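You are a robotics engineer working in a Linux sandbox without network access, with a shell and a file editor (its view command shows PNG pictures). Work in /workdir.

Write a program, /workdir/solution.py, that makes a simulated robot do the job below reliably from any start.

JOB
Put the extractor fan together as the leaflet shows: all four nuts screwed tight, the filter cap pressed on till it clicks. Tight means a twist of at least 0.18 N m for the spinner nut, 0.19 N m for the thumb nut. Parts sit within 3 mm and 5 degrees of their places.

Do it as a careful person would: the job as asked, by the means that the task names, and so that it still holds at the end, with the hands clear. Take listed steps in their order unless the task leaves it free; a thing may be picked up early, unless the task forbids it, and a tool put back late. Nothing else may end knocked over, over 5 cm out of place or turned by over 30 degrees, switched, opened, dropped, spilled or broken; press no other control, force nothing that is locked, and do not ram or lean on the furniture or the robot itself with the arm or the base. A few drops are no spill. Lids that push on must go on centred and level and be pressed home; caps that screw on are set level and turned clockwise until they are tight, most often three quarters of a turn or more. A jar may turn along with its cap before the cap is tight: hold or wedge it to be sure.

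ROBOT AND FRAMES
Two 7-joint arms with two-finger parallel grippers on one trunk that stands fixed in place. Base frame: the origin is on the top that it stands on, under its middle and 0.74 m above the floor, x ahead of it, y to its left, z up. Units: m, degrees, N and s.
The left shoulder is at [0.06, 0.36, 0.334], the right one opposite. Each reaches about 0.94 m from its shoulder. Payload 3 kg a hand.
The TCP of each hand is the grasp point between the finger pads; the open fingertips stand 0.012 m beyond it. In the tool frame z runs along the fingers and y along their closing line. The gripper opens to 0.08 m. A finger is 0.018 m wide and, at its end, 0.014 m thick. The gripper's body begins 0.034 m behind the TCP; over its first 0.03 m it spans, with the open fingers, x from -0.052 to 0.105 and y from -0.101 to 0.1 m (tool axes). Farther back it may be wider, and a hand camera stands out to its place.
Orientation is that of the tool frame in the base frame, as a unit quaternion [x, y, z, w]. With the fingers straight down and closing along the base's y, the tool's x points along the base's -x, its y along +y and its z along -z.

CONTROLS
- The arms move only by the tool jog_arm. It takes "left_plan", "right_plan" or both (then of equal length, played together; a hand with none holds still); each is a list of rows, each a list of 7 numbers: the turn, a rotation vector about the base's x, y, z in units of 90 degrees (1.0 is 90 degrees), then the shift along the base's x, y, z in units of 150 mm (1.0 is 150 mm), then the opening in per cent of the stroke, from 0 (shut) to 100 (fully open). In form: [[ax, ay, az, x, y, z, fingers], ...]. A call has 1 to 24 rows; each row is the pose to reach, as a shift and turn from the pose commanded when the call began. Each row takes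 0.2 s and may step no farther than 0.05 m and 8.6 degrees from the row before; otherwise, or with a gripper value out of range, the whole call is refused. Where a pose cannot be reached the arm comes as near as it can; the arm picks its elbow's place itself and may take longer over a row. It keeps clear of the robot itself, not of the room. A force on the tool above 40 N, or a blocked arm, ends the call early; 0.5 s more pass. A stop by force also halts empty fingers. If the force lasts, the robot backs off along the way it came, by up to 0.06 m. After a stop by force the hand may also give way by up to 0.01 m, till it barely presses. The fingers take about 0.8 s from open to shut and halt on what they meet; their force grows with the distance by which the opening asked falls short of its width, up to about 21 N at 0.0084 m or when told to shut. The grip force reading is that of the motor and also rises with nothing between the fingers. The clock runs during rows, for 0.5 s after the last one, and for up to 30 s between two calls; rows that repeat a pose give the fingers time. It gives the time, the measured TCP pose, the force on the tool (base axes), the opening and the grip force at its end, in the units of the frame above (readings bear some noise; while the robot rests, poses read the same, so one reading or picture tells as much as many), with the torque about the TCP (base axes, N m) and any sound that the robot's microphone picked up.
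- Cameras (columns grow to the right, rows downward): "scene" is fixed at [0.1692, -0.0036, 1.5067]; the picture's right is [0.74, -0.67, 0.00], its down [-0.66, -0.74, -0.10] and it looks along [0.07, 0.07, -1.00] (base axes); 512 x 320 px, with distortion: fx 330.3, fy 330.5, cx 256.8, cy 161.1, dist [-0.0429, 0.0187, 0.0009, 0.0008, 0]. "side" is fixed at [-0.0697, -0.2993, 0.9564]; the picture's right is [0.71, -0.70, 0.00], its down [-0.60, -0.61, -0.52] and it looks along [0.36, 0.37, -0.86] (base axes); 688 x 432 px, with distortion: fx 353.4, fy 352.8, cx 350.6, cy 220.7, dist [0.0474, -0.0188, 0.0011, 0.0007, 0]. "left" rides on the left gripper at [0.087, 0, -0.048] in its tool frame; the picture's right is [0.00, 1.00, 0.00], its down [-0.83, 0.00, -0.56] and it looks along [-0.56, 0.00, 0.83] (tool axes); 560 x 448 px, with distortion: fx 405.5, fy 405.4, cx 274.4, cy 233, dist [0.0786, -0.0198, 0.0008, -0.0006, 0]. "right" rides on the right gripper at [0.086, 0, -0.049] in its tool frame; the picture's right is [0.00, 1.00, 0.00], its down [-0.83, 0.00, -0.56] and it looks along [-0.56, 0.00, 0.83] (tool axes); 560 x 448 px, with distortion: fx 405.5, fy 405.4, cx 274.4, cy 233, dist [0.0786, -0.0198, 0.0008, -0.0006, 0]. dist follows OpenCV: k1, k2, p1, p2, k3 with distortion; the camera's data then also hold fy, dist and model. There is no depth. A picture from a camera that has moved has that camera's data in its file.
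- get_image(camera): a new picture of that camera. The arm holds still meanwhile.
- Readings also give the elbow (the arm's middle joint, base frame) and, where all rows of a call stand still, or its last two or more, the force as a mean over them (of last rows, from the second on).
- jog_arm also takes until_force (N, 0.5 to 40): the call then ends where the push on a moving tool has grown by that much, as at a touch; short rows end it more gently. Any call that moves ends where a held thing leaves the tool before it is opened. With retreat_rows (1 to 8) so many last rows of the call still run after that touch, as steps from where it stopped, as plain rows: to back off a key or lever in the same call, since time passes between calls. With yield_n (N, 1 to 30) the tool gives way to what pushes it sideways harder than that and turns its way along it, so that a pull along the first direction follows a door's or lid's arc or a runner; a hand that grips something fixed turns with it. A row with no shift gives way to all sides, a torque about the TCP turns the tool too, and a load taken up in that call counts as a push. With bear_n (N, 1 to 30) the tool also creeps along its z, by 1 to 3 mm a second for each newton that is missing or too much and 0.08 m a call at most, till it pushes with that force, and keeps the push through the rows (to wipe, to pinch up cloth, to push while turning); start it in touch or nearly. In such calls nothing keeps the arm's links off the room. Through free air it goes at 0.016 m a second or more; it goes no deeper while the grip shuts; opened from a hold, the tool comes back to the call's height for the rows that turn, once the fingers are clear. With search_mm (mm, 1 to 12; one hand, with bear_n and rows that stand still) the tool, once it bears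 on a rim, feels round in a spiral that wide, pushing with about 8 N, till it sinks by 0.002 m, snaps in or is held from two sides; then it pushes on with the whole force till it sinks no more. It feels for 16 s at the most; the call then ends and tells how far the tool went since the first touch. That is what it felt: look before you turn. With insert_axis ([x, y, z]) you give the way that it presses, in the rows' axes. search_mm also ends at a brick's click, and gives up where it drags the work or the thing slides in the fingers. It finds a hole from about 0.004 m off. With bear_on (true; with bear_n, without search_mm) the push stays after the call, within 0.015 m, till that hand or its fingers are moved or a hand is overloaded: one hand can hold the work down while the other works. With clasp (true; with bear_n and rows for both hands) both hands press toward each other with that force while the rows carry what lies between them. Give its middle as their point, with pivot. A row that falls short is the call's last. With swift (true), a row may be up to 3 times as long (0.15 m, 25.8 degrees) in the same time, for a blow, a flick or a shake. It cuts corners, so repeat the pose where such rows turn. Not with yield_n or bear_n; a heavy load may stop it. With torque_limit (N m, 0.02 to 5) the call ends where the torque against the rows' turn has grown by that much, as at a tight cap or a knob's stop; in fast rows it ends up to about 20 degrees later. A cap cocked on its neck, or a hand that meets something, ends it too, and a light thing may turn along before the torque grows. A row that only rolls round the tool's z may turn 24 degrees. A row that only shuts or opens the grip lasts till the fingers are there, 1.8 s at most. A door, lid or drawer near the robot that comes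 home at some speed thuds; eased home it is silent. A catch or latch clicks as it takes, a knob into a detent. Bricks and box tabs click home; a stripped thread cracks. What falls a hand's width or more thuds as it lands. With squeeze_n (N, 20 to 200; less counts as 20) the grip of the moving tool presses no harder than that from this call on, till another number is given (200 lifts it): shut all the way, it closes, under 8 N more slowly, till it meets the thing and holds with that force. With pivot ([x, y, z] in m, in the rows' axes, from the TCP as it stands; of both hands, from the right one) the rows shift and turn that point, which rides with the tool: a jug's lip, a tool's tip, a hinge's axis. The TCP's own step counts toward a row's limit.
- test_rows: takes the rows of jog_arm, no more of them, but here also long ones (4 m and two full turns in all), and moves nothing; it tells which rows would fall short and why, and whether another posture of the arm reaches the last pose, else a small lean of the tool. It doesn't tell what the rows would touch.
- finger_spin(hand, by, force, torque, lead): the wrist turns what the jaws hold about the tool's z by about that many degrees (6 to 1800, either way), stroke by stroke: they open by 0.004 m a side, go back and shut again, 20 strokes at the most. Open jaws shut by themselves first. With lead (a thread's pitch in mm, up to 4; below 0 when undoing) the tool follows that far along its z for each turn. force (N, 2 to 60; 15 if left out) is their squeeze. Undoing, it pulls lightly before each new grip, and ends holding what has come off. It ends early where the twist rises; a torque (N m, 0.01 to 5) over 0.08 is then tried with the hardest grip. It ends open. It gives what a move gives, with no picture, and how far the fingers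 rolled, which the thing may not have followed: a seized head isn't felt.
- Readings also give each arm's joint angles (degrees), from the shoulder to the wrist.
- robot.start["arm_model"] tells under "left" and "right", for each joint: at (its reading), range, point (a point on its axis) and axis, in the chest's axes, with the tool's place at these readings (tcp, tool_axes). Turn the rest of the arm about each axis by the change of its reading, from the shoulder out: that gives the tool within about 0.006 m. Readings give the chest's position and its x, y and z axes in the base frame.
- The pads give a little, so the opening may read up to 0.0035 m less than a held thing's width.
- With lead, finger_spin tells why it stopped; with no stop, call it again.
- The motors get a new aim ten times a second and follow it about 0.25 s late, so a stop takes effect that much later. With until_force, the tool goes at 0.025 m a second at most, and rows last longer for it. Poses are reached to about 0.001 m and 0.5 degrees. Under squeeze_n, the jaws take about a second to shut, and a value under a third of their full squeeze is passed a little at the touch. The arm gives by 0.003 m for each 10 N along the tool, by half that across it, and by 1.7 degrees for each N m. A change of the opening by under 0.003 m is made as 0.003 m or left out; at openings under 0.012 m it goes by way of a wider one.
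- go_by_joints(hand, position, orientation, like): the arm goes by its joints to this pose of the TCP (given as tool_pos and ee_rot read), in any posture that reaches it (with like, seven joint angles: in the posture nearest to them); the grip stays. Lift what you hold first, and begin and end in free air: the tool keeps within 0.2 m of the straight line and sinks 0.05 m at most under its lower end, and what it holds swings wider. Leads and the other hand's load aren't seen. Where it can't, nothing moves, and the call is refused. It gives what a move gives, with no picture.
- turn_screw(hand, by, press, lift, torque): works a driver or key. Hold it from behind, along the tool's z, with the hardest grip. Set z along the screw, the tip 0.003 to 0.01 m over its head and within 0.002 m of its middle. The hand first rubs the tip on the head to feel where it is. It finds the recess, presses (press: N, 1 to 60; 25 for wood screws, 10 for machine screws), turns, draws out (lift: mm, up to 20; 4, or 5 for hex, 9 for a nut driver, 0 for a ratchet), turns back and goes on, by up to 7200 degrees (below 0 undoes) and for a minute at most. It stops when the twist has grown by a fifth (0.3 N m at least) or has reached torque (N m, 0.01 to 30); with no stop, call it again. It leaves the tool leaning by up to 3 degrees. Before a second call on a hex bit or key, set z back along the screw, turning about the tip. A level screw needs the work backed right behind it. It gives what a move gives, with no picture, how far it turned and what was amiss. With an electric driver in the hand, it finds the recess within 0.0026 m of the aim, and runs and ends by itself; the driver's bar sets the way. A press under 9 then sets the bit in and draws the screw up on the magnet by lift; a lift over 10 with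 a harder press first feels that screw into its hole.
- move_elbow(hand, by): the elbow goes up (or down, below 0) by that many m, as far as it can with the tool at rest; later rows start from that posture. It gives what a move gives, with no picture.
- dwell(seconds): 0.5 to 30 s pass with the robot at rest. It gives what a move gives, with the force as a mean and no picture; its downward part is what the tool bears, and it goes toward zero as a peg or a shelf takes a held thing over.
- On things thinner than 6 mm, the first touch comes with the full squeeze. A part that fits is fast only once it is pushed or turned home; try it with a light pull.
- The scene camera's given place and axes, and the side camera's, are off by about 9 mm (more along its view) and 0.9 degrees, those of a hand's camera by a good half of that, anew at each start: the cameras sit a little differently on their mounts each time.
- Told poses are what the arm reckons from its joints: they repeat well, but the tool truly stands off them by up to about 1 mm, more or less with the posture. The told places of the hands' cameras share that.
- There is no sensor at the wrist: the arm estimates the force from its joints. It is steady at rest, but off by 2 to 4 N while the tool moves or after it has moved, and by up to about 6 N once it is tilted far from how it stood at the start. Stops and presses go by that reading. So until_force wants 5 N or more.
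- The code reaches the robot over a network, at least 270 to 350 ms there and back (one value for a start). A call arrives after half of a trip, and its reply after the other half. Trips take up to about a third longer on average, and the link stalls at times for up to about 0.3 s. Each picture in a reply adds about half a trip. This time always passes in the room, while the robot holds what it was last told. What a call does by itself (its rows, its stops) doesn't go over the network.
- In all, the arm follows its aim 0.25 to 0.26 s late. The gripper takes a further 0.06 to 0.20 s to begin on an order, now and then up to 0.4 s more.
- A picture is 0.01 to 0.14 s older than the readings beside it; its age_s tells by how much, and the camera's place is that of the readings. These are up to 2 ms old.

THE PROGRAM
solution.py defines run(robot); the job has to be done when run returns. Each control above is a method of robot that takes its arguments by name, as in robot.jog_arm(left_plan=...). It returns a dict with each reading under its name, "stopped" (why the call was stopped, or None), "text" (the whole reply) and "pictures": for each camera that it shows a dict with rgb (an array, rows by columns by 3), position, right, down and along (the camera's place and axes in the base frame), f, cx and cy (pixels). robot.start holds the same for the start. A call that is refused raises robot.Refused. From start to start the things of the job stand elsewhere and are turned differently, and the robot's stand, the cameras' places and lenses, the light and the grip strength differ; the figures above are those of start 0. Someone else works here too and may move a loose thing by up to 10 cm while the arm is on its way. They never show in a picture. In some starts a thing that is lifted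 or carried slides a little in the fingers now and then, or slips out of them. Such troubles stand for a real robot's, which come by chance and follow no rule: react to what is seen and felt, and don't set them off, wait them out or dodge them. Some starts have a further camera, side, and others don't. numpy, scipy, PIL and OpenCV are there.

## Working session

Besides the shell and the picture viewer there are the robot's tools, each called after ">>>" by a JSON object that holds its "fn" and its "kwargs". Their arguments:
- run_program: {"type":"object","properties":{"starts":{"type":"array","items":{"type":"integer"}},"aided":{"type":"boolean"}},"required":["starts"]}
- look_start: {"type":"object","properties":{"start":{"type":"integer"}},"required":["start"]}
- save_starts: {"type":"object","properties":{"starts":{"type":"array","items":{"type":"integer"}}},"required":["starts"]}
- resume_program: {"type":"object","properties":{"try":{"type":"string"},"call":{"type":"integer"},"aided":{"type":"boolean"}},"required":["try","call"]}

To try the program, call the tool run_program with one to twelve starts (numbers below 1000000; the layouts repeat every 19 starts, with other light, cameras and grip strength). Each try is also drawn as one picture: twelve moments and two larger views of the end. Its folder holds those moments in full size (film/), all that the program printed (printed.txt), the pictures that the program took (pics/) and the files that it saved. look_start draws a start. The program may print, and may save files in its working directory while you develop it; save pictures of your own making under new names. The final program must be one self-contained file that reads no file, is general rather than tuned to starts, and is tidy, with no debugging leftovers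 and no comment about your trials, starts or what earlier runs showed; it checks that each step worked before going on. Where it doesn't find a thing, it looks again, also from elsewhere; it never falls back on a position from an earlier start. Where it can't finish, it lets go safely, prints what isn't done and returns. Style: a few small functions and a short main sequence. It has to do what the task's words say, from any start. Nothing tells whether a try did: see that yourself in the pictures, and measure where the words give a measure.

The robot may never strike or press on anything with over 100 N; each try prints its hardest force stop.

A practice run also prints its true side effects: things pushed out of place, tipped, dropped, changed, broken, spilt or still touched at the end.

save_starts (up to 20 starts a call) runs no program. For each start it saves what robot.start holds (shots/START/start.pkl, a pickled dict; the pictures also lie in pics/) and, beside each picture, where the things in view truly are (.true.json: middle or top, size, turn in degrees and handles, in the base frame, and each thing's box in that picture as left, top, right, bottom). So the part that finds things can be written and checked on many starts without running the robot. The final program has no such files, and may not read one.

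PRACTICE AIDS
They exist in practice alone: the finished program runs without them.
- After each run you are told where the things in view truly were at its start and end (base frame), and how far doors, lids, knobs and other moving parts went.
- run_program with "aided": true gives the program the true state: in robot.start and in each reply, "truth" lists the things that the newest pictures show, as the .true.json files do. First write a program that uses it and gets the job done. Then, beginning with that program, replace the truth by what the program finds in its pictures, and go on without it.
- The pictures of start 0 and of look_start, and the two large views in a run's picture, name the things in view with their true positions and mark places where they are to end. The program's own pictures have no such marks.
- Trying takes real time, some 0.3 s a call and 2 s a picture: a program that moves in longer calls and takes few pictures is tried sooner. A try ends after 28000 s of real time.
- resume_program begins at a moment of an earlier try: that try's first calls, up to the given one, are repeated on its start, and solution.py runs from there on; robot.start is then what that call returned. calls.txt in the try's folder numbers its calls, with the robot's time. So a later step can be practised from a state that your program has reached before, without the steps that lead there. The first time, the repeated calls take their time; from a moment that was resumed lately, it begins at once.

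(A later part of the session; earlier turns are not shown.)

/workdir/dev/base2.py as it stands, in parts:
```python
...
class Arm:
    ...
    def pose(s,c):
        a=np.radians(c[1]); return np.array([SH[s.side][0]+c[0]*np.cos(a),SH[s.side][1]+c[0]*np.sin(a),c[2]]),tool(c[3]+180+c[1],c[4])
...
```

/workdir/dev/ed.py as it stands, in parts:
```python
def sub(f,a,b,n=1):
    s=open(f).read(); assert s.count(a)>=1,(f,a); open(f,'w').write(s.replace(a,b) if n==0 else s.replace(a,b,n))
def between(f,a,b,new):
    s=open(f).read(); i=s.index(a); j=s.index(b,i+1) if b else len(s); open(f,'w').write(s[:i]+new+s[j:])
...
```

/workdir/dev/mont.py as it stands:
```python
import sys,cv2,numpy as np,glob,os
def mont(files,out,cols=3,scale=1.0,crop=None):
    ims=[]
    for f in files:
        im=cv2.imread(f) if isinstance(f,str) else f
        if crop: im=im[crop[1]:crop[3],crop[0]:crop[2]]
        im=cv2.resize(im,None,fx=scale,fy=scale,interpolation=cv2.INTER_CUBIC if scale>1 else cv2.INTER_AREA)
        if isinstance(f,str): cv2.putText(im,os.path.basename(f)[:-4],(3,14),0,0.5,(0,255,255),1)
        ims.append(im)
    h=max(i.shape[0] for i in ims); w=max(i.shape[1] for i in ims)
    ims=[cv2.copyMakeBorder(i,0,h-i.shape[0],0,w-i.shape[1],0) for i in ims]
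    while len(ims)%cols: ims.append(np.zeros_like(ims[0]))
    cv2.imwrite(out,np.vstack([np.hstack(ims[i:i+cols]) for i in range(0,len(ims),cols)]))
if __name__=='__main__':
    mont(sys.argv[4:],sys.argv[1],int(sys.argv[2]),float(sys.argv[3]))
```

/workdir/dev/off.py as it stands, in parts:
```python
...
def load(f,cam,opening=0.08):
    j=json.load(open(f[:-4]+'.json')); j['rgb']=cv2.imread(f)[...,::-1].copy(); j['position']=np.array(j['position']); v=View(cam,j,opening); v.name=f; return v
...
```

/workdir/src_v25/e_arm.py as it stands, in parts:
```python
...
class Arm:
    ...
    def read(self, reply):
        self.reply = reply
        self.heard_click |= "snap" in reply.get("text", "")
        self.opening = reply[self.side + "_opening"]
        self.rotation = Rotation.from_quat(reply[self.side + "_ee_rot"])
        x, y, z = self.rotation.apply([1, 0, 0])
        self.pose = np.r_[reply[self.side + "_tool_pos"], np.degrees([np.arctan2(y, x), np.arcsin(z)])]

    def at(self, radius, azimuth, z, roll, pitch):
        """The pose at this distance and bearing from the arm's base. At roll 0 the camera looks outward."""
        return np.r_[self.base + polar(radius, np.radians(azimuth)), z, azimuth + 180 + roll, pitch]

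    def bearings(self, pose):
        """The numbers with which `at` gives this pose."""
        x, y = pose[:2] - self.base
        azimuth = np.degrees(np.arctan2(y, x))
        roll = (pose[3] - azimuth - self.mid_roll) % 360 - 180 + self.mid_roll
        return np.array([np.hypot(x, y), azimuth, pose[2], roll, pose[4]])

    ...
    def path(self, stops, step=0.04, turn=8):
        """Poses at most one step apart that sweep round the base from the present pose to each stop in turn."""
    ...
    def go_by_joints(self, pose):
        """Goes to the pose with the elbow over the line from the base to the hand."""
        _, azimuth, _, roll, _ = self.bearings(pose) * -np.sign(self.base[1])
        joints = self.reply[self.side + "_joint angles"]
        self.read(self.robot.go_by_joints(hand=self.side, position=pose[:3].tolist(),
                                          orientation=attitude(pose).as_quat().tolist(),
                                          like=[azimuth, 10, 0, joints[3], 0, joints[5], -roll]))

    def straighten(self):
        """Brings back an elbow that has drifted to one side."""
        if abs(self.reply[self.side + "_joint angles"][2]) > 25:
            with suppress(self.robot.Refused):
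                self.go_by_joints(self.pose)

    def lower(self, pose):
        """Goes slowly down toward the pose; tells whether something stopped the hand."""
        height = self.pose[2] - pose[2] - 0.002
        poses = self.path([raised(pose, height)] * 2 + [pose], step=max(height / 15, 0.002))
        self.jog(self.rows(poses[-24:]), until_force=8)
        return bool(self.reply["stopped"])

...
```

```bash
cd /workdir; cat src/f_job.py
```

```text
# ---------------------------------------------------------------- the job

# Where each arm looks at the table from, as (distance, bearing, height, roll, pitch); it waits at the last.
LOOKOUTS = {"left": [(.48, 15, .42, 0, 25), (.50, -22, .42, 0, 25), (.38, -35, .45, 0, 34), (.38, 20, .45, 65, 15),
                     (.34, 22, .48, 0, 34)],
            "right": [(.42, 55, .45, 0, 34), (.52, 42, .42, 0, 25), (.48, 15, .42, 0, 25), (.36, -5, .48, 0, 34)]}


class Job:
    """What is known of the table, and the moves that are made on it."""

    def __init__(self, robot):
        self.robot = robot
        self.arms = [Arm(robot, side) for side in LOOKOUTS]
        self.wanted = [name for name, kind in KINDS.items() for _ in range(kind.count) if name != "housing"]
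        self.fan, self.loose, self.room, self.bench = None, [], None, None

    def things(self, but=None):
        """All parts that stand on the table."""
        away = [but] + [arm.held for arm in self.arms]
        return [thing for thing in [self.fan, *self.loose] if thing not in away]

    def next_seat(self):
        return self.fan.seat_for(self.wanted[0], self.wanted.count(self.wanted[0]))

    # ---- looking

    def look_round(self):
        """Pictures of the whole table from both hands."""
        views = []
        for arm in self.arms:
            arm.asked, own = 0.08, []
            for lookout in LOOKOUTS[arm.side]:
                arm.go(arm.at(*lookout))
                own.append(arm.look())
            arm.camera.wood = np.median([np.percentile(view.tint[:320], 35) for view in own])
            views += own
        return views

    def calibrate_cameras(self, views):
        """Turns each hand round over some small parts to learn how its camera sits."""
        marks = identify(views, [name for name in self.wanted if "nut" in name or name in ("impeller", "sleeve")])
        in_sight = sum(np.exp(-((distance_to(mark.xy) - 0.06) / 0.04) ** 2) for mark in marks)
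        shared = np.all([arm.zone(0.34, 0.60) for arm in self.arms], axis=0) & (TABLE[..., 0] < 0.43)
        spot = TABLE.reshape(-1, 2)[np.argmax(in_sight * shared + shared)]
        for arm in self.arms:
            radius, azimuth, *_ = arm.bearings(np.r_[spot, 0, 0, 0])
            own = [view for view in views if view.camera is arm.camera]
            arm.go(arm.at(radius, azimuth, 0.25, arm.mid_roll - 135, 0))
            for roll in range(-135, 136, 54):
                arm.go(arm.at(radius, azimuth, 0.135, arm.mid_roll + roll, 0))
                arm.straighten()
                own.append(arm.look())
            self.park(arm)
            calibrate(arm.camera, own, marks)

    def survey(self):
        """Finds the fan, the parts that are still to go on it and all that is in the way."""
        views = self.look_round()
        if not self.room:
            self.calibrate_cameras(views)
        housings = identify(views, ["housing"])
        self.fan = self.fan or need(housings, "the housing is not in sight")[0]
        if housings:
            self.fan.pose[:2] = housings[0].xy
        stand(self.fan, views)
        self.loose = identify(views, self.wanted, [self.fan])
        self.room = Room(views, self.things())

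    def inspect(self, arm):
        """How far above its seat the hand's camera shows the next part on its pin; None if it is not there."""
        view, seat, whole = arm.look(), self.next_seat(), deepcopy(self.fan)
        whole.take_in(seat)
        locate(whole, view, [], seat.at_studs)
        self.fan.pose = whole.pose
        return rise_of(self.next_seat(), self.fan, view)

    # ---- moving

    def park(self, arm):
        waiting = arm.at(*LOOKOUTS[arm.side][-1])
        if np.linalg.norm(arm.pose[:3] - waiting[:3]) > 0.02:
            above = raised(arm.pose, max(0.30 - arm.pose[2], 0))
            by_the_wall = self.room and above[1] > self.room.wall - 0.2
            try:
                arm.go(above, arm.swung(above, 20 if by_the_wall else 0), waiting)
            except Mishap:
                need(arm.pose[2] > 0.2, f"the {arm.side} arm is stuck")
                arm.go_by_joints(waiting)
            arm.straighten()

    def make_way(self, arm):
        for other in self.arms:
            if other is not arm:
                self.park(other)

    def routes(self, arm, goal, step):
        """Ways to the goal, the best first: the shortest or, with a load, those that lead over bare wood."""
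        ways = [[arm.swung(arm.pose, swing), arm.swung(goal, swing)] for swing in (0, 20, 40)]
        toll = np.ones(TABLE.shape[:2])
        if arm.held:
            _, azimuth, *rest = (arm.bearings(arm.pose) + arm.bearings(goal)) / 2
            turns = [arm.at(radius, azimuth + swing, *rest)
                     for radius, swing in product((.36, .44, .52, .60), (-30, -15, 0, 15, 30))]
            ways += [[turn] for turn in turns if turn[0] > 0.2]
            toll += 6 * (self.room.space(self.things()) < arm.held.radius + 0.008)
        routes = [np.array(arm.path([*way, goal], step, turn=4)) for way in ways]
        return sorted(routes, key=lambda route: toll[cells_of(route[1:])] @ np.hypot(*np.diff(route[:, :2].T)))

    def travel(self, arm, goal):
        """Moves the hand to the goal, clear of the wall and over all that is in the way, but no higher than that."""
        self.make_way(arm)
        heights, step = self.room.heights(self.things(), 0.008), 0.012 if arm.held else 0.02
        for route in self.routes(arm, goal, step):
            route[1:-1, 2] = min(arm.pose[2], goal[2])
            points = np.array([arm.outline(pose) for pose in route])
            if points[..., 1].max() < self.room.wall - 0.005:
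                least = route[:, 2] + np.maximum(0.025 - headroom(points, heights).min(1), 0)
                least[1:-1] = ndimage.maximum_filter1d(least[1:-1], 5)
                ahead = step * np.arange(len(route))
                route[:, 2] = (least - np.abs(ahead[:, None] - ahead)).max(1)
                return arm.go(route[0], *route[::2], route[-1], goal, step=2.1 * step)
        raise Mishap("the wall is in the way")

    def grips(self, thing, arms, among, pitches=(0, 15, 25, 35, 45), headings=range(0, 360, 10)):
        """The arms and poses, the best first, in which a hand stands at the thing's grip and clear of all else."""
        maps = [self.room.heights(among, margin, thing) for margin in (0.006, 0.016, 0.03)]
        lean = np.degrees(np.arctan2(thing.axis[1], thing.axis[0]))
        if thing.tipped:
            pitches, headings = (-20, *pitches), lean + np.arange(4) * 90
        hand, options = hand_points(opening_for(thing)), []
        for arm, pitch, heading in product(arms, pitches, headings):
            pose = thing.grip_pose(heading, pitch)
            roll, points = arm.bearings(pose)[3], pose[:3] + attitude(pose).apply(hand)
            wrist = arm.bearings(pose - [*attitude(pose).apply([0, 0, 0.207]), 0, 0])[0]
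            near = [np.mean(headroom(points, heights) < 0.0015) for heights in maps]
            if (near[0] == 0 and points[:, 1].max() < self.room.wall - 0.015 and 0.315 - pitch / 1500 < wrist < 0.79
                    and abs(roll - arm.mid_roll) < 130):
                strain = (abs(thing.righting(heading, pitch)) / 15 + abs(roll - arm.mid_roll) / 300
                          + 8 * max(abs(wrist - 0.53) - 0.17, 0) + 0.2 * (arm.pose[2] > 0.4))
                awkward = [pitch > 0 and abs(roll) > 55, np.linalg.norm(pose[:2] - arm.base * [1, -1]) < 0.25,
                           thing.tipped and abs(np.sin(np.radians(heading - lean))) > 0.5]
                options.append((10 * sum(near) + strain + 10 * sum(awkward), arm, pose))
        return [option[1:] for option in sorted(options, key=lambda option: option[0])]

    def plan(self, thing, arms, **choices):
        """The best of the thing's grips that the arm reaches from where it is; None if there is none."""
        options = self.grips(thing, arms, self.things(), **choices)
        for arm, pose in options[:4] + options[4::3]:
            self.make_way(arm)
            if arm.reaches([raised(pose, 0.1), pose]):
                return arm, pose
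        return None

    def out_of_the_way(self, part):
        """Whether the part, where it stands, leaves room for the fan and can be taken from beside it."""
        gap = np.linalg.norm(part.xy - self.bench.xy) - self.bench.radius
        return gap > max(part.radius + 0.015, 0.06) and bool(self.grips(part, self.arms, [self.bench]))

    # ---- handling loose parts

    def approach(self, thing):
        """Brings an open hand just over the thing and measures its place; follows it if it has been moved."""
        for _ in range(4):
            arm, pose = need(self.plan(thing, self.arms), f"no hand gets at the {thing.name}")
            arm.asked, axis = opening_for(thing), thing.axis
            self.travel(arm, raised(pose, 0.10))
            for lower in (0.04, 0.02):
                need(locate(thing, arm.look(), self.things(but=thing)) > 0.13, f"the {thing.name} is not where it was")
                planned, pose = pose, thing.grip_pose(*pose[3:])
                if np.linalg.norm(pose - planned) > 0.008 or abs(thing.axis @ axis) < 0.99:
                    break
                arm.go(raised(pose, lower))
            else:
                return arm, pose
        raise Mishap(f"the {thing.name} does not keep its place")

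    def take(self, thing):
        """Grips the thing and lifts it a little; gives the arm that holds it."""
        arm, pose = self.approach(thing)
        arm.lower(pose)
        need(arm.pose[2] < pose[2] + 0.003, f"the fingers met something above the {thing.name}")
        arm.close_on(thing)
        arm.hold(thing)
        arm.go(raised(pose, 0.025), step=0.01)
        return arm

    def put_down(self, arm):
        """Stands the held thing on the first of its places that the hand gets at."""
        for there in chain([Thing("housing", self.bench.xy)] * (arm.held is self.fan), self.free_places(arm)):
            if way := self.plan(there, [arm], pitches=[np.clip(arm.level, -20, 50)]):
                pose = arm.aim(there, way[1])
                self.travel(arm, raised(pose, 0.02))
                arm.lower(raised(pose, -0.002))
                if arm.pose[2] < pose[2] + 0.013:
                    arm.held.pose = arm.carried(arm.pose).pose * [1, 1, 0, 0, 0, 1]
                    return arm.let_go(arm.held)
        raise Mishap(f"there is no room to put the {arm.held.name} down")

    def free_places(self, arm):
        """The held part at places where an upright hand can take it again, the best first."""
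        space = self.room.space([self.bench, *self.things()]) - arm.held.radius
        good = (space > 0.015) & arm.zone(0.34 - arm.level / 300, 0.72 - max(arm.level, 0) / 600)
        good &= np.any([one.zone(0.34, 0.72) & ~other.zone(0, 0.26) for one, other in permutations(self.arms)], axis=0)
        cost = distance_to(arm.pose[:2]) - 5 * np.minimum(space, 0.07) - 4 * np.minimum(self.room.space([]), 0.13)
        spots = TABLE[good][np.argsort(cost[good])][::200][:20]
        return filter(self.out_of_the_way, (Thing(arm.held.name, spot) for spot in spots))

    def set_up(self, _again):
        """Clears a place that both hands reach all round, and stands the housing there."""
        good = np.all([arm.zone(0.43, 0.66) for arm in self.arms], axis=0)
        good &= (self.room.space([]) > 0.13) & (self.room.heights([], 0.2) < 0.115)
        need(good.any(), "there is no room to work in")
        near = [distance_to(part.xy) < self.fan.radius + max(part.radius + 0.02, 0.065) for part in self.loose]
        cost = np.sum(near, axis=0) - ndimage.distance_transform_edt(good) / 100
        self.bench = Thing("housing", TABLE[good][np.argmin(cost[good])])
        self.bench.bulk.append(Tube(0, 0, 0, self.bench.radius + 0.005, 0, KINDS["cap"].pin))
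        for part in self.loose:
            if not self.out_of_the_way(part):
                self.put_down(self.take(part))
        if np.linalg.norm(self.fan.xy - self.bench.xy) > 0.01:
            self.put_down(self.take(self.fan))
        need(np.linalg.norm(self.fan.xy - self.bench.xy) < 0.02, "the housing did not get to its place")

    # ---- putting parts on the fan

    def fetch(self, name):
        """Takes a loose part of that name in an upright hand, and gives that arm."""
        parts = sorted(self.loose, key=lambda part: np.linalg.norm(part.xy - self.fan.xy))
        part = next((part for part in parts if part.name == name and self.plan(part, self.arms)), None)
        for _ in range(4):
            arm = self.take(need(part, f"no {name} is in sight and in reach"))
            if arm.level == 0 and not part.tipped:
                return arm
            self.put_down(arm)
        raise Mishap(f"no upright hand gets at the {name}")

    def over_seat(self, arm):
        """Brings the hand over the next seat and measures the fan from there; gives the hand's pose."""
        for _ in range(4):
            seat = self.next_seat()
            keyed = seat.keyed and arm.held
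            headings = np.degrees(seat.pose[5]) - arm.twist + [0, 120, 240] if keyed else range(0, 360, 10)
            _, pose = need(self.plan(seat, [arm], pitches=[0], headings=headings), "the hand does not get at the fan")
            self.travel(arm, raised(pose, seat.slide + 0.035))
            blockers = [arm.carried(arm.pose)] if arm.held else []
            need(locate(self.fan, arm.look(), blockers, seat.at_studs) > 0.2, "the fan is not where it was")
            if np.linalg.norm(self.next_seat().xy - pose[:2]) < 0.008:
                return pose
        raise Mishap("the fan does not keep its place")

    def slip_on(self, arm):
        """Lowers the held part over its pin till it rests, feeling for the pin if it stands on the tip."""
        pose, seat = self.over_seat(arm), self.next_seat()
        pose, rise = arm.aim(seat, pose), THREAD * ("nut" in seat.name)
        arm.go(raised(pose, seat.slide + 0.008))
        allowed = 0.0025
        for _ in range(3):
            need(arm.lower(raised(pose, rise - 0.006)), f"the {seat.name} found nothing to rest on")
            if arm.pose[2] < pose[2] + rise + allowed:
                self.loose.remove(arm.held)
                return arm.let_go(seat)
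            arm.bear(7, search_mm=4)
            pose[:2], allowed = arm.pose[:2], min((seat.slide - rise) * 0.6, 0.008)
        raise Mishap(f"the {seat.name} does not go on")

    def screw(self, arm):
        """Turns the nut down till the torque is reached, setting the hand on it afresh for each spell of turning."""
        for _ in range(5):
            seat = self.next_seat()
            radius, azimuth, *_ = arm.bearings(np.r_[seat.xy, 0, 0, 0])
            pose = arm.at(radius, azimuth, seat.pose[2] + 0.019, arm.mid_roll, 0)
            arm.asked = opening_for(seat)
            arm.go(raised(pose, 0.04), raised(pose, 0.04), raised(pose, 0.018))
            arm.lower(pose)
            arm.close_on(seat)
            tight = arm.spin()
            arm.let_go(seat)
            rise = self.inspect(arm)
            if tight or rise is None:
                return rise
        raise Mishap(f"the {seat.name} does not get tight")

    def press(self, arm):
        """Presses on the middle of the cap with the shut fingers."""
        seat = self.next_seat()
        pose = np.r_[seat.xy, seat.pose[2] + 0.022, arm.pose[3], 0]
        arm.grip(0)
        arm.go(raised(pose, 0.025))
        arm.lower(pose)
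        arm.bear(28)
        arm.jog(arm.rows([raised(arm.pose, 0.025)]))
        arm.let_go(seat)
        need(any(one.heard_click for one in self.arms), "the cap does not click")
        return self.inspect(arm)

    def fit(self, again):
        """Puts the next part in its place on the fan and makes it fast. An earlier attempt may have got part way."""
        name, rise = self.wanted[0], None
        if again:
            arm = min(self.arms, key=lambda one: abs(np.linalg.norm(one.base - self.next_seat().xy) - 0.5))
            self.over_seat(arm)
            rise = self.inspect(arm)
        if rise is None:
            arm = self.fetch(name)
            self.slip_on(arm)
            rise = self.inspect(arm)
        if rise is not None and "nut" in name:
            rise = self.screw(arm)
        if rise is not None and name == "cap":
            rise = self.press(arm)
        need(rise is not None and rise < 0.0035, f"the {name} is not seen in its place")
        self.fan.take_in(self.next_seat())
        self.wanted.pop(0)

    def free_hands(self):
        """Puts down whatever a hand holds, and parks the arms."""
        for arm in self.arms:
            if arm.held:
                arm.go(raised(arm.pose, 0.05))
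                self.put_down(arm)
        for arm in self.arms:
            self.park(arm)


def attempt(job, step):
    """Does the step; after a mishap it frees the hands, looks at the table afresh and tries again."""
    for count in range(8):
        try:
            if count or not job.room:
                job.free_hands()
                job.survey()
            return step(count > 0)
        except (Mishap, job.robot.Refused) as trouble:
            print("Mishap:", trouble)
    raise Mishap("too many mishaps in one step")


def run(robot):
    job = Job(robot)
    try:
        attempt(job, job.set_up)
        while job.wanted:
            attempt(job, job.fit)
        print("The fan is put together.")
    except Mishap:
        print("Giving up. Not done:", ", ".join(job.wanted))
    with suppress(Mishap, robot.Refused):
        job.free_hands()
```

```bash
cd /workdir; cat dev/log.py dev/build.sh dev/off.py dev/L.sh dev/sum.sh dev/drop.sh dev/ed.py; ls runs | tail -30
```

```text
# ======== development logging
import json as _json, time as _time, traceback as _tb, pickle as _pk
np.set_printoptions(precision=4, suppress=True, linewidth=200)
_N={'fan housing':'housing','impeller':'impeller','rubber sleeve':'sleeve','fan grille':'grille','grease filter':'filter','spinner nut':'spinner nut','thumb nut':'thumb nut','filter cap':'cap'}
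_S={'t':0,'truth':[],'n':0,'job':None}
_LOG=open('log.txt','w')
def _log(*a): print(f"{_S['n']:4d} {_S['t']:6.1f}",*a,file=_LOG,flush=True)
def _true(thing):
    c=[t for t in _S['truth'] if _N.get(t['name'])==thing.name]
    if not c: return ' (no truth)'
    t=min(c,key=lambda t:np.linalg.norm(np.array(t['centre'])-thing.pose[:3])); p=np.array(t['centre'],float); a=np.radians(t['yaw']+90)
    if thing.name=='grille': p[:2]-=polar(0.0095,a)
    return f" err {((thing.xy-p[:2])*1000).round(1)} dz {(p[2]-t['size'][2]/2-thing.pose[2])*1000:.1f} tilt {t['tilt']}"+(f" yaw {(np.degrees(thing.pose[5]-a)+60)%120-60:.1f}" if thing.keyed else '')
class _Spy:
    def __init__(s,r): s.r=r; s.start=r.start; s.Refused=r.Refused
    def __getattr__(s,k):
        def f(**kw):
            _S['n']+=1
            rep=getattr(s.r,k)(**kw); _S['t']=rep.get('t',_S['t'])
            if k=='get_image': _S['truth']=rep.get('truth',[])
            elif k=='test_rows':
                if 'every row is in reach' not in rep['text']: _log('   test:',rep['text'][:200].replace('\n',' '))
            else:
                side=kw.get('hand') or ('left' if 'left_plan' in kw else 'right')
                ex=[l.split('; the commanded')[0][:120] for l in rep['text'].split('\n') if not l.startswith(('left','right','chest','t:','stops so','hardest','head pan'))]
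                o={a:b for a,b in kw.items() if 'plan' not in a and a not in ('hand','position','orientation','like')}
                _log('  ' if ex or o else '  .',side[0],k[:4],o or '',np.array(rep[side+'_tool_pos']),'w',rep[side+'_opening'],'F',rep[side+'_ft_force'],'q',np.round(rep[side+'_joint angles']).astype(int),ex or '')
            return rep
        return f
def _wrap(cls,name,after):
    old=getattr(cls,name)
    def new(self,*a,**k):
        r=old(self,*a,**k); after(self,r,*a,**k); return r
    setattr(cls,name,new)
_views=[]
def _look(s,v):
    v.n=_S['n']; _S['v']=v; j=_S['job']
    _views.append(dict(n=v.n,side=s.side,opening=s.opening,pose=s.pose,error=s.camera.error,wood=s.camera.wood,tcp=s.camera.tcp,tool=s.camera.tool.as_quat(),truth=_S['truth'],held=s.held and (s.held.name,s.carried(s.pose).pose),fan=j.fan and j.fan.pose.copy(),wanted=list(j.wanted),bench=j.bench and j.bench.xy,loose=[(t.name,t.pose.copy()) for t in j.loose]))
    _pk.dump(_views,open('views.pkl','wb'))
    if s.held: _log('HELD',s.held.name,_true(s.carried(s.pose)))
_wrap(Arm,'look',_look)
_wrap(Job,'__init__',lambda s,r,robot:_S.update(job=s))
_locate=locate
def locate(t,view,bl,turning=True):
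    r=_locate(t,view,bl,turning); _log('LOC',t.name,t.pose if t.tipped else t.pose[[0,1,5]],f'sup {support(t,[view],bl):.2f} n {len(view.match(t,1.5,bl)[0])}',_true(t)); return r
_wrap(Job,'plan',lambda s,r,t,*a,**k:_log('PLAN',t.name,r and (r[0].side,r[0].bearings(r[1]).round(3))))
_wrap(Job,'survey',lambda s,r:_log('SURVEY',[(t.name,t.xy.round(3).tolist()) for t in s.things()],'wall',s.room.wall,[a.camera.error for a in s.arms]))
_wrap(Job,'set_up',lambda s,r,again:_log('SETUP',s.bench.xy))
_wrap(Job,'fit',lambda s,r,again:_log('DONE',len(s.wanted),'left'))
_wrap(Job,'inspect',lambda s,r,arm:_log('INSPECT',s.wanted[0],r and round(r*1000,1),round(support(Thing(s.wanted[0],s.next_seat().pose+[0,0,r or 0,0,0,0]),[_S['v']],[s.fan]),2),_true(s.next_seat())))
_wrap(Mishap,'__init__',lambda s,r,*a:_log('MISHAP',*a))
_run=run
def run(robot):
    t0=_time.time()
    try: _run(_Spy(robot))
    except Exception:
        _log(_tb.format_exc()); print(_tb.format_exc()[-100:])
    _log('END real',round(_time.time()-t0),'cpu',round(_time.process_time()))
#!/bin/bash
cd /workdir; cat src/*.py > solution.py; [ "$1" = final ] || cat dev/log.py >> solution.py; python3 -c "import ast;ast.parse(open('solution.py').read())"; wc -l solution.py
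import sys,json,glob,os,pickle
sys.path.insert(0,'/workdir/dev')
for f in sorted(glob.glob('/workdir/src/*.py')): exec(compile(open(f).read(),f,'exec'))
from mont import mont
from lay import things as _th
np.set_printoptions(precision=4,suppress=True,linewidth=170)
NAME={'fan housing':'housing','impeller':'impeller','rubber sleeve':'sleeve','fan grille':'grille','grease filter':'filter','spinner nut':'spinner nut','thumb nut':'thumb nut','filter cap':'cap'}
def true_things(start):
    os.chdir('/workdir'); out=[]
    for t in _th(start%19):
        if t['name'] in NAME:
            n=NAME[t['name']]; c=np.array(t['centre'][:2]); a=np.radians(t['yaw']+90)
            if n=='grille': c=c-polar(0.0095,a)
            out.append(Thing(n,[*c,0,0,0,a]))
    return out
class Cam:
    def __init__(s):
        A=Rotation.from_matrix(np.array([[0,1,0],[-.829,0,-.559],[-.559,0,.829]]).T); s.tool=A.inv(); s.tcp=A.inv().apply([-0.087,0,0.048]); s.error=np.zeros(6); s.wood=-0.55
def load(f,cam,opening=0.08):
    j=json.load(open(f[:-4]+'.json')); j['rgb']=cv2.imread(f)[...,::-1].copy(); j['position']=np.array(j['position']); v=View(cam,j,opening); v.name=f; return v
def views_of(d,cams=None):
    cams=cams or {'left':Cam(),'right':Cam()}
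    return [load(f,cams[f[:-4].split('_')[-1]]) for f in sorted(glob.glob(d+'/pics/*.png')) if '/000_' not in f and f[:-4].split('_')[-1] in cams],cams
def draw(v,things,s=1,blockers=(),crop=None):
    im=cv2.resize(np.ascontiguousarray(v.shot['rgb'][...,::-1]),None,fx=s,fy=s,interpolation=cv2.INTER_CUBIC)
    for t in things:
        l,n,o,w=v.match(t,1.5,blockers)
        if len(l):
            for u,k,oo in zip(v.project(t.to_base(l)),w,o): cv2.circle(im,tuple(int(q) for q in np.round(((u+.5)*s-.5)*16)),10 if s<3 else 20,(0,255,0) if k>.3 and abs(oo)<1 else (0,0,255),-1,cv2.LINE_AA,4)
    if crop:
        t=things[0]; u=v.project(t.to_base([0,0,t.edged[0][5]*.7]))*s; h=crop*s//2
        im=cv2.getRectSubPix(im,(2*h,2*h),(float(round(u[0]))+.5,float(round(u[1]))+.5))
    return im
class logged:
    "views of a logged run by call number, loaded on demand"
    def __init__(s,d):
        F=[f for f in sorted(glob.glob(d+'/pics/*.png'),key=lambda f:int(os.path.basename(f).split('_')[0])) if '/000_' not in f]
        E=pickle.load(open(d+'/views.pkl','rb')); s.E={e['n']:(e,f) for e,f in zip(E,F[-len(E):])}; s.cams={}
        for e in E:
            c=Cam(); c.error,c.wood,c.tcp,c.tool=e['error'],e['wood'],e['tcp'],Rotation.from_quat(e['tool']); s.cams[e['side']]=c
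    def keys(s): return list(s.E)
    def __getitem__(s,n):
        e,f=s.E[n]; v=load(f,s.cams[e['side']],e['opening']); v.e=e; return v
def true_fan(v):
    "the fan as the truth has it, with the parts that are seated; and the parts that are on it but not seated"
    T=v.e['truth']; h=[t for t in T if t['name']=='fan housing'][0]; a=np.radians(h['yaw']+90)
    fan=Thing('housing',[*h['centre'][:2],0,0,0,a]); on=[]
    for t in T:
        n=NAME.get(t['name'])
        if n and n!='housing':
            for k in range(KINDS[n].count):
                s=fan.seat_for(n,k); dz=t['foot_top_z'][0]-s.pose[2]
                if np.linalg.norm(s.xy-t['centre'][:2])<(0.012 if n=='grille' else 0.005) and -0.002<dz<0.008: on.append((n,k,dz))
    return fan,on
def fan_of(v,skip=None):
    fan,on=true_fan(v)
    for n,k,dz in on:
        if (n,k)!=skip and dz<0.002: fan.take_in(fan.seat_for(n,k))
    return fan
def held_of(v): return [Thing(*v.e['held'])] if v.e['held'] else []
#!/bin/bash
awk -v a=$2 -v b=$3 '$1>=a && $1<=b' /workdir/runs/$1/log.txt | sed 's/  */ /g; s/the force on the tool changed by as much as was asked/touch/; s/stopped in row//; s/jog_ //' | { [ "$5" = q ] && cat || sed 's/q \[[^]]*\]//'; } | cut -c1-${4:-200}; echo
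#!/bin/bash
# one line per run: time, parts done, mishaps
for d in /workdir/runs/$1_*; do echo "$(basename $d) done $(grep -c ' DONE' $d/log.txt) search $(grep -c search_mm $d/log.txt) $(grep END $d/log.txt | cut -c5-)"; grep MISHAP $d/log.txt | cut -c1-110 | sed 's/MISHAP//' | uniq -f2 | head -${2:-6}; grep -E '^[A-Za-z.<]*Error' $d/log.txt; done
#!/bin/bash
cd /workdir; bash dev/build.sh; sed "s/%P%/$1/; s/%ONLY%/$2/; s/%WANTED%/$3/" dev/drop.py >> solution.py
def sub(f,a,b,n=1):
    s=open(f).read(); assert s.count(a)>=1,(f,a); open(f,'w').write(s.replace(a,b) if n==0 else s.replace(a,b,n))
def between(f,a,b,new):
    s=open(f).read(); i=s.index(a); j=s.index(b,i+1) if b else len(s); open(f,'w').write(s[:i]+new+s[j:])
A,B,C,D,E,F=['/workdir/src/'+n for n in ('a_head.py','b_see.py','c_find.py','d_room.py','e_arm.py','f_job.py')]
022_start67
022_start68
022_start69
022_start70
022_start71
022_start73
023_start61
023_start62
023_start65
023_start66
023_start69
023_start70
024_start61
024_start62
024_start65
024_start66
024_start69
024_start70
025_start65
025_start67
025_start68
025_start71
025_start72
025_start74
025_start75
025_start76
025_start78
025_start79
025_start80
025_start81
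```

```bash
cd /workdir; cat dev/t24.py dev/t26.py; bash dev/L.sh runs/025_start68 466 482 260 q
```

```text
exec(open('/workdir/dev/off.py').read())
import re,time
class Rb: start=pickle.load(open('/workdir/shots/0/start.pkl','rb'))
for s in sys.argv[1:]:
    V=logged(f'runs/{s}'); K=V.keys(); views=[V[k] for k in K[:9]]
    job=Job(Rb); job.look_round=lambda:views; job.calibrate_cameras=lambda v:None
    t0=time.time(); job.survey()
    T=true_things(int(s.split('start')[1])); bad=[(t.name,t.xy.round(3)) for t in job.things() if min(np.linalg.norm(t.xy-u.xy) for u in T if u.name==t.name)>0.01]
    moved=[]
    class A: held=None
    def take(p): moved.append((p.name,[(a.side[0],int(q[4])) for a,q in job.grips(p,job.arms,job.things())[:1]])); return p
    def put(p):
        if p is job.fan: p.pose[:2]=job.bench.xy
    job.take,job.put_down=take,put
    job.set_up(False)
    print(s[-2:],len(job.loose),bad,'bench',job.bench.xy.round(3),[round(float(np.linalg.norm(a.base-job.bench.xy)),2) for a in job.arms],moved,'pitched',[(p.name,int(g[0][1][4]) if g else None) for p in job.loose if p.name not in [m[0] for m in moved] and (not (g:=job.grips(p,job.arms,job.things())) or g[0][1][4])],flush=True)
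exec(open('/workdir/dev/off.py').read())
import time
ims=[]
for s,n,name in ((67,142,'impeller'),(67,144,'impeller'),(68,306,'sleeve'),(71,None,'sleeve')):
    V=logged(f'runs/022_start{s}')
    ns=[n] if n else [k for k in V.keys() if 280<k<300]
    for n in ns:
        v=V[n]; T=[t for t in v.e['truth'] if t['tilt']>2]
        if not T: continue
        loose=[Thing(a,p) for a,p in v.e['loose']]
        th=min((t for t in loose if t.name==name),key=lambda t:np.linalg.norm(t.xy-T[0]['centre'][:2]))
        t0=time.time(); ok=locate(th,v,[])
        print(s,n,ok,round(time.time()-t0,2),th.pose,'sup',support(th,[v]).round(2),'centre',th.to_base([0,0,th.edged[0].top/2]),'tilt',np.degrees(np.arccos(th.axis[2])).round(1),T[0]['centre'],T[0]['tilt'])
        ims.append(draw(v,[th]))
mont(ims,'tmp/a.png',3)
awk: fatal: cannot open file `/workdir/runs/runs/025_start68/log.txt' for reading: No such file or directory
```

```bash
cd /workdir; bash dev/L.sh 025_start68 466 482 260 q;  bash dev/L.sh 025_start75 188 204 260 q
```

```text
 466 1294.8 l {'until_force': 8} [ 0.3075 -0.0171 0.093 ] w 0.0246 F [-2.4, -0.1, 2.8] q [ 75 12 -17 146 9 22 -50] [' 11 (left hand): touch']
 467 1296.0 . l [ 0.3076 -0.0171 0.0929] w 0.0427 F [-2.1, -0.3, 2.5] q [ 75 12 -17 146 9 22 -50] 
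 468 1297.3 . l [ 0.3071 -0.0171 0.1625] w 0.0427 F [-4.0, 0.8, -1.1] q [ 76 1 -19 147 0 32 -44] 
 469 1297.3 LOC housing [ 0.3891 -0.0502 -1.4215] sup 0.62 n 2081 err [ 0.1 -1.2] dz 0.5 tilt 0 yaw 0.6
 469 1297.3 INSPECT thumb nut 4.9 0.43 err [ 0.2 -1. ] dz 6.0 tilt 0
 470 1300.8 . l [ 0.3074 -0.0184 0.1085] w 0.0427 F [-1.4, 0.4, 0.2] q [ 75 10 -17 146 8 25 -52] 
 471 1304.0 l {'until_force': 8} [ 0.3074 -0.0184 0.0895] w 0.0427 F [-2.8, 0.1, 1.3] q [ 74 13 -15 146 9 21 -54] 
 472 1305.5 . l [ 0.307 -0.0184 0.0896] w 0.0246 F [-5.4, 1.0, 1.5] q [ 74 13 -15 146 9 21 -54] 
 473 1307.5 . l [ 0.3075 -0.0184 0.0899] w 0.0251 F [-1.6, -3.5, 2.3] q [ 82 14 -23 146 14 22 -18] 
 474 1371.7 l fing {'by': 1700, 'lead': 1.0, 'torque': 0.22} [ 0.3041 -0.0151 0.0864] w 0.0399 F [-5.0, -0.1, 0.0] q [ -8 27 58 143 -50 32 -194] ['fingers rolled: 1120.0', 'strokes: 7']
 475 1372.8 . l [ 0.3041 -0.015 0.0864] w 0.0428 F [-4.9, -0.1, 0.0] q [ -8 27 58 143 -50 32 -194] 
 476 1374.1 . l [ 0.3045 -0.0147 0.1566] w 0.0428 F [-4.1, 0.9, 0.0] q [ -31 26 84 144 -41 41 -200] 
 478 1374.1 LOC housing [ 0.3858 -0.0477 -1.4228] sup 0.64 n 1673 err [-0.2 0.3] dz 0.5 tilt 0 yaw 0.5
 478 1374.1 INSPECT thumb nut 2.9 0.61 err [-0. -0.4] dz 3.0 tilt 0
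 479 1379.9 . l [ 0.3048 -0.0151 0.1523] w 0.0428 F [-2.0, 0.7, 0.0] q [ -32 88 93 140 -87 91 -209] 
 479 1379.9 MISHAP the left arm did not get through: None
 480 1382.0 . l [0.32 0.0005 0.307 ] w 0.0428 F [-4.0, 1.0, -1.2] q [ -25 99 118 133 -77 116 -209] 
 480 1382.0 MISHAP the left arm did not get through: None
 481 1388.3 . l go_b [0.3753 0.4881 0.4796] w 0.0428 F [-3.3, 1.9, 1.8] q [-22 -16 0 112 0 118 0] 
 482 1390.1 . l [0.5246 0.4834 0.4197] w 0.0799 F [-0.6, -1.0, 1.2] q [-19 2 4 100 0 103 1] 

 188 469.8 . l [0.3177 0.003 0.1461] w 0.0448 F [-0.2, 2.2, -3.0] q [ -34 30 83 145 -48 42 -204] 
 189 478.4 . l go_b [0.3177 0.0034 0.1466] w 0.0448 F [-1.3, 0.7, -1.7] q [104 3 -50 149 3 30 119] 
 190 478.4 LOC housing [ 0.3316 0.0112 -1.5595] sup 0.55 n 1006 err [-0.4 -0.8] dz 0.5 tilt 0 yaw -0.4
 190 478.4 INSPECT spinner nut 3.3 0.5 err [-0.4 -0.8] dz 3.0 tilt 0
 191 484.5 . l [0.3317 0.0114 0.0985] w 0.0448 F [-2.3, 2.3, -0.9] q [ 86 12 -32 148 16 23 -58] 
 192 487.6 l {'until_force': 8} [0.3317 0.0109 0.0811] w 0.0448 F [-2.5, 1.9, -2.0] q [ 84 15 -28 148 20 20 -62] 
 193 488.8 . l [0.3315 0.0109 0.0812] w 0.0266 F [-3.1, 1.8, -1.7] q [ 84 15 -28 148 20 20 -62] 
 194 490.9 . l [0.332 0.011 0.0813] w 0.0266 F [0.3, 2.9, -0.7] q [ 92 16 -36 147 26 22 -26] 
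 195 553.8 l fing {'by': 1700, 'lead': 1.0, 'torque': 0.22} [0.33 0.0211 0.0775] w 0.0418 F [-2.0, 0.1, -1.6] q [ -16 28 59 145 -55 31 -200] ['fingers rolled: 1130.0', 'strokes: 7']
 196 555.4 . l [0.33 0.0211 0.0775] w 0.0448 F [-1.9, 0.3, -1.6] q [ -16 28 59 145 -55 31 -200] 
 197 556.8 . l [0.3302 0.0215 0.1473] w 0.0448 F [-2.0, 1.3, -1.7] q [ -39 30 85 147 -49 42 -204] 
 199 556.8 LOC housing [ 0.3295 0.02 -1.5595] sup 0.50 n 894 err [ 0.5 -1. ] dz 0.5 tilt 0 yaw 16.6
 199 556.8 INSPECT spinner nut -0.7 0.35 err [ 0.5 -1. ] dz -0.0 tilt 0
 200 559.7 . l [0.3307 0.0212 0.1438] w 0.0448 F [-1.0, 0.9, -0.3] q [ -40 90 93 143 -88 92 -209] 
 200 559.7 MISHAP the left arm did not get through: None
 201 561.9 . l [0.3427 0.0375 0.3079] w 0.0448 F [-3.3, -0.5, -3.4] q [ -32 99 119 135 -75 115 -209] 
 201 561.9 MISHAP the left arm did not get through: None
 202 567.9 . l go_b [0.3751 0.4877 0.4805] w 0.0448 F [-2.6, 3.2, -3.9] q [-24 -16 1 112 0 118 0] 
 203 569.8 . l [0.5243 0.4838 0.4199] w 0.0798 F [-3.4, 1.2, -1.9] q [-20 3 5 100 0 103 0] 
```

```bash
cd /workdir; cat > dev/t28.py <<'E'
exec(open('/workdir/dev/off.py').read())
import re
R={'left':[],'right':[]}
for d in sorted(glob.glob('runs/025_*')+glob.glob('runs/021_*')):
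    if not os.path.exists(d+'/views.pkl'): continue
    E={e['n']:e for e in pickle.load(open(d+'/views.pkl','rb'))}
    L=open(d+'/log.txt').read().split('\n')
    for i,l in enumerate(L):
        if ' fing ' in l:
            n=int(l.split()[0])
            e=next((E[k] for k in (n+3,n+4) if k in E),None)
            if e is None: continue
            gb=any('go_b' in x for x in L[i:i+4])
            sign=1 if e['side']=='left' else -1
            x,y=e['pose'][:2]-[0.06,0.36*sign]; az=np.degrees(np.arctan2(y,x)); mid=-47*sign
            roll=(e['pose'][3]-az-mid+60)%360-180-60
            R[e['side']].append((round(roll),round(np.hypot(x,y),2),int(gb)))
for k,v in R.items():
    v=np.array(v); print(k,len(v)); 
    if len(v): print(np.histogram(v[:,0],np.arange(-240,121,15))); print(v[np.argsort(v[:,0])][:15].tolist())
E
python3 dev/t28.py
```

```text
left 82
(array([ 0,  0,  0, 23,  5,  3,  3,  4,  9, 16,  2,  2,  3,  0,  2,  2,  2,  1,  1,  3,  1,  0,  0,  0]), array([-240, -225, -210, -195, -180, -165, -150, -135, -120, -105,  -90,  -75,  -60,  -45,  -30,  -15,    0,   15,   30,   45,   60,   75,   90,  105,  120]))
[[-192.0, 0.43, 0.0], [-192.0, 0.44, 1.0], [-192.0, 0.43, 0.0], [-192.0, 0.43, 1.0], [-191.0, 0.46, 1.0], [-191.0, 0.45, 1.0], [-182.0, 0.48, 1.0], [-182.0, 0.45, 0.0], [-182.0, 0.49, 1.0], [-182.0, 0.52, 1.0], [-182.0, 0.48, 1.0], [-182.0, 0.48, 1.0], [-182.0, 0.51, 1.0], [-181.0, 0.49, 1.0], [-181.0, 0.6, 1.0]]
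right 62
(array([ 0,  0,  0, 14,  1,  2,  3,  5, 11, 12,  5,  0,  1,  2,  0,  0,  1,  0,  4,  1,  0,  0,  0,  0]), array([-240, -225, -210, -195, -180, -165, -150, -135, -120, -105,  -90,  -75,  -60,  -45,  -30,  -15,    0,   15,   30,   45,   60,   75,   90,  105,  120]))
[[-192.0, 0.47, 1.0], [-191.0, 0.46, 1.0], [-191.0, 0.43, 1.0], [-191.0, 0.46, 1.0], [-191.0, 0.44, 1.0], [-191.0, 0.46, 1.0], [-190.0, 0.44, 1.0], [-190.0, 0.46, 1.0], [-182.0, 0.54, 1.0], [-181.0, 0.6, 1.0], [-181.0, 0.54, 1.0], [-181.0, 0.54, 1.0], [-181.0, 0.52, 1.0], [-181.0, 0.51, 1.0], [-180.0, 0.54, 1.0]]
```

```bash
cd /workdir; cat > dev/e1.py <<'E'
exec(open('/workdir/dev/ed.py').read())
sub(E,"roll = (pose[3] - azimuth - self.mid_roll) % 360 - 180 + self.mid_roll","roll = (pose[3] - azimuth - self.mid_roll + 30) % 360 - 210 + self.mid_roll")
between(E,"    def straighten(self):","    def lower(self","""    def straighten(self):
        \"\"\"Brings back an elbow that has drifted to one side, and unwinds the wrist if that is the cause.\"\"\"
        if abs(self.reply[self.side + "_joint angles"][2]) > 25:
            *place, roll, pitch = self.bearings(self.pose)
            with suppress(self.robot.Refused):
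                self.go_by_joints(self.at(*place, max(roll, self.mid_roll - 135), pitch))

""")
E
python3 dev/e1.py; grep -n "MISHAP\|SURVEY" runs/025_start67/log.txt | cut -c1-220 | tail -32;  grep -n "MISHAP\|SURVEY" runs/025_start75/log.txt | cut -c1-220 | tail -20
```

```text
33:  53  114.5 SURVEY [('housing', [0.26, 0.314]), ('grille', [0.491, 0.643]), ('filter', [0.098, -0.158]), ('impeller', [0.218, 0.04]), ('sleeve', [0.407, 0.322]), ('cap', [0.465, 0.337]), ('sleeve', [0.39, 0.12]), ('sl
45:  64  162.5 MISHAP the thumb nut slipped out of the fingers
56:  83  194.0 SURVEY [('housing', [0.26, 0.314]), ('grille', [0.492, 0.643]), ('filter', [0.098, -0.159]), ('impeller', [0.218, 0.04]), ('sleeve', [0.407, 0.322]), ('cap', [0.465, 0.337]), ('sleeve', [0.243, 0.151]), ('
151: 170  460.6 MISHAP the spinner nut is not seen in its place
164: 191  501.5 SURVEY [('housing', [0.388, -0.117]), ('grille', [0.491, 0.643]), ('filter', [0.098, -0.158]), ('sleeve', [0.407, 0.322]), ('cap', [0.465, 0.337]), ('sleeve', [0.245, 0.151]), ('sleeve', [0.39, 0.12]), ('
349: 353 1128.7 MISHAP the fingers met something above the thumb nut
360: 372 1159.1 SURVEY [('housing', [0.383, -0.115]), ('filter', [0.098, -0.158]), ('cap', [0.465, 0.337]), ('thumb nut', [0.451, 0.198]), ('thumb nut', [0.271, -0.238])] wall 0.792 [array([-0.0009, -0.0003,  0.0071, -0.
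395: 405 1233.7 MISHAP the thumb nut slipped out of the fingers
408: 426 1270.6 SURVEY [('housing', [0.383, -0.115]), ('filter', [0.098, -0.158]), ('cap', [0.465, 0.337]), ('thumb nut', [0.451, 0.198]), ('thumb nut', [0.353, -0.466])] wall 0.792 [array([-0.0009, -0.0003,  0.0071, -0.
427: 443 1317.8 MISHAP the thumb nut slipped out of the fingers
438: 462 1350.3 SURVEY [('housing', [0.383, -0.115]), ('filter', [0.098, -0.158]), ('cap', [0.465, 0.337]), ('thumb nut', [0.412, 0.115])] wall 0.792 [array([-0.0009, -0.0003,  0.0071, -0.0009,  0.0037,  0.0025]), array(
494: 510 1601.3 MISHAP no thumb nut is in sight and in reach
506: 530 1640.4 SURVEY [('housing', [0.375, -0.109]), ('filter', [0.098, -0.159]), ('cap', [0.465, 0.337]), ('thumb nut', [0.354, -0.462])] wall 0.792 [array([-0.0009, -0.0003,  0.0071, -0.0009,  0.0037,  0.0025]), array
514: 535 1665.3 MISHAP no thumb nut is in sight and in reach
525: 554 1700.8 SURVEY [('housing', [0.375, -0.109]), ('filter', [0.098, -0.159]), ('cap', [0.465, 0.337])] wall 0.792 [array([-0.0009, -0.0003,  0.0071, -0.0009,  0.0037,  0.0025]), array([ 0.0019,  0.0003, -0.0032, -0.
532: 559 1724.8 MISHAP no thumb nut is in sight and in reach
543: 578 1762.4 SURVEY [('housing', [0.375, -0.11]), ('filter', [0.098, -0.159]), ('cap', [0.465, 0.337]), ('thumb nut', [0.278, -0.041])] wall 0.792 [array([-0.0009, -0.0003,  0.0071, -0.0009,  0.0037,  0.0025]), array(
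554: 587 1795.0 MISHAP the thumb nut is not where it was
566: 607 1830.3 SURVEY [('housing', [0.375, -0.109]), ('filter', [0.098, -0.158]), ('cap', [0.465, 0.337])] wall 0.792 [array([-0.0009, -0.0003,  0.0071, -0.0009,  0.0037,  0.0025]), array([ 0.0019,  0.0003, -0.0032, -0.
573: 612 1855.9 MISHAP no thumb nut is in sight and in reach
584: 631 1891.7 SURVEY [('housing', [0.375, -0.109]), ('filter', [0.098, -0.158]), ('cap', [0.465, 0.337]), ('thumb nut', [0.278, -0.041])] wall 0.794 [array([-0.0009, -0.0003,  0.0071, -0.0009,  0.0037,  0.0025]), array
595: 640 1924.6 MISHAP the thumb nut is not where it was
607: 660 1958.5 SURVEY [('housing', [0.375, -0.109]), ('filter', [0.098, -0.158]), ('cap', [0.465, 0.337])] wall 0.794 [array([-0.0009, -0.0003,  0.0071, -0.0009,  0.0037,  0.0025]), array([ 0.0019,  0.0003, -0.0032, -0.
614: 665 1986.4 MISHAP no thumb nut is in sight and in reach
626: 685 2024.7 SURVEY [('housing', [0.375, -0.109]), ('filter', [0.098, -0.158]), ('cap', [0.465, 0.338]), ('thumb nut', [0.278, -0.042])] wall 0.794 [array([-0.0009, -0.0003,  0.0071, -0.0009,  0.0037,  0.0025]), array
637: 694 2063.4 MISHAP the thumb nut is not where it was
638: 694 2063.4 MISHAP too many mishaps in one step
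183: 201  561.9 MISHAP the left arm did not get through: None
194: 220  594.7 SURVEY [('housing', [0.329, 0.02]), ('grille', [0.214, 0.621]), ('filter', [0.28, -0.206]), ('cap', [0.451, 0.444]), ('sleeve', [0.559, 0.522]), ('sleeve', [0.429, 0.623]), ('sleeve', [0.222, 0.145]), ('t
248: 267  722.2 MISHAP the sleeve slipped out of the fingers
259: 286  754.1 SURVEY [('housing', [0.329, 0.018]), ('grille', [0.214, 0.621]), ('filter', [0.28, -0.206]), ('cap', [0.451, 0.444]), ('sleeve', [0.343, 0.149]), ('sleeve', [0.429, 0.623]), ('thumb nut', [0.186, 0.091]),
500: 504 1475.7 MISHAP the thumb nut slipped out of the fingers
513: 525 1511.3 SURVEY [('housing', [0.321, 0.022]), ('filter', [0.28, -0.206]), ('cap', [0.451, 0.444]), ('thumb nut', [0.238, 0.116])] wall 0.792 [array([ 0.0016,  0.0016, -0.0048,  0.0018, -0.0036, -0.0017]), array([-
521: 530 1536.6 MISHAP no thumb nut is in sight and in reach
533: 550 1576.5 SURVEY [('housing', [0.321, 0.022]), ('filter', [0.28, -0.206]), ('cap', [0.451, 0.444]), ('thumb nut', [0.238, 0.115])] wall 0.792 [array([ 0.0016,  0.0016, -0.0048,  0.0018, -0.0036, -0.0017]), array([-
541: 555 1601.6 MISHAP no thumb nut is in sight and in reach
552: 574 1642.2 SURVEY [('housing', [0.321, 0.022]), ('filter', [0.28, -0.206]), ('cap', [0.451, 0.444]), ('thumb nut', [0.238, 0.115])] wall 0.792 [array([ 0.0016,  0.0016, -0.0048,  0.0018, -0.0036, -0.0017]), array([-
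560: 579 1666.7 MISHAP no thumb nut is in sight and in reach
571: 598 1704.2 SURVEY [('housing', [0.321, 0.022]), ('filter', [0.28, -0.206]), ('cap', [0.451, 0.444]), ('thumb nut', [0.238, 0.116])] wall 0.792 [array([ 0.0016,  0.0016, -0.0048,  0.0018, -0.0036, -0.0017]), array([-
579: 603 1731.8 MISHAP no thumb nut is in sight and in reach
590: 622 1769.4 SURVEY [('housing', [0.321, 0.022]), ('filter', [0.28, -0.206]), ('cap', [0.451, 0.444]), ('thumb nut', [0.238, 0.115])] wall 0.792 [array([ 0.0016,  0.0016, -0.0048,  0.0018, -0.0036, -0.0017]), array([-
598: 627 1793.9 MISHAP no thumb nut is in sight and in reach
610: 647 1835.4 SURVEY [('housing', [0.321, 0.023]), ('filter', [0.28, -0.206]), ('cap', [0.451, 0.444]), ('thumb nut', [0.239, 0.116])] wall 0.792 [array([ 0.0016,  0.0016, -0.0048,  0.0018, -0.0036, -0.0017]), array([-
618: 652 1858.7 MISHAP no thumb nut is in sight and in reach
629: 671 1896.4 SURVEY [('housing', [0.321, 0.022]), ('filter', [0.28, -0.206]), ('cap', [0.452, 0.444]), ('thumb nut', [0.239, 0.116])] wall 0.792 [array([ 0.0016,  0.0016, -0.0048,  0.0018, -0.0036, -0.0017]), array([-
637: 676 1921.3 MISHAP no thumb nut is in sight and in reach
638: 676 1921.3 MISHAP too many mishaps in one step
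```

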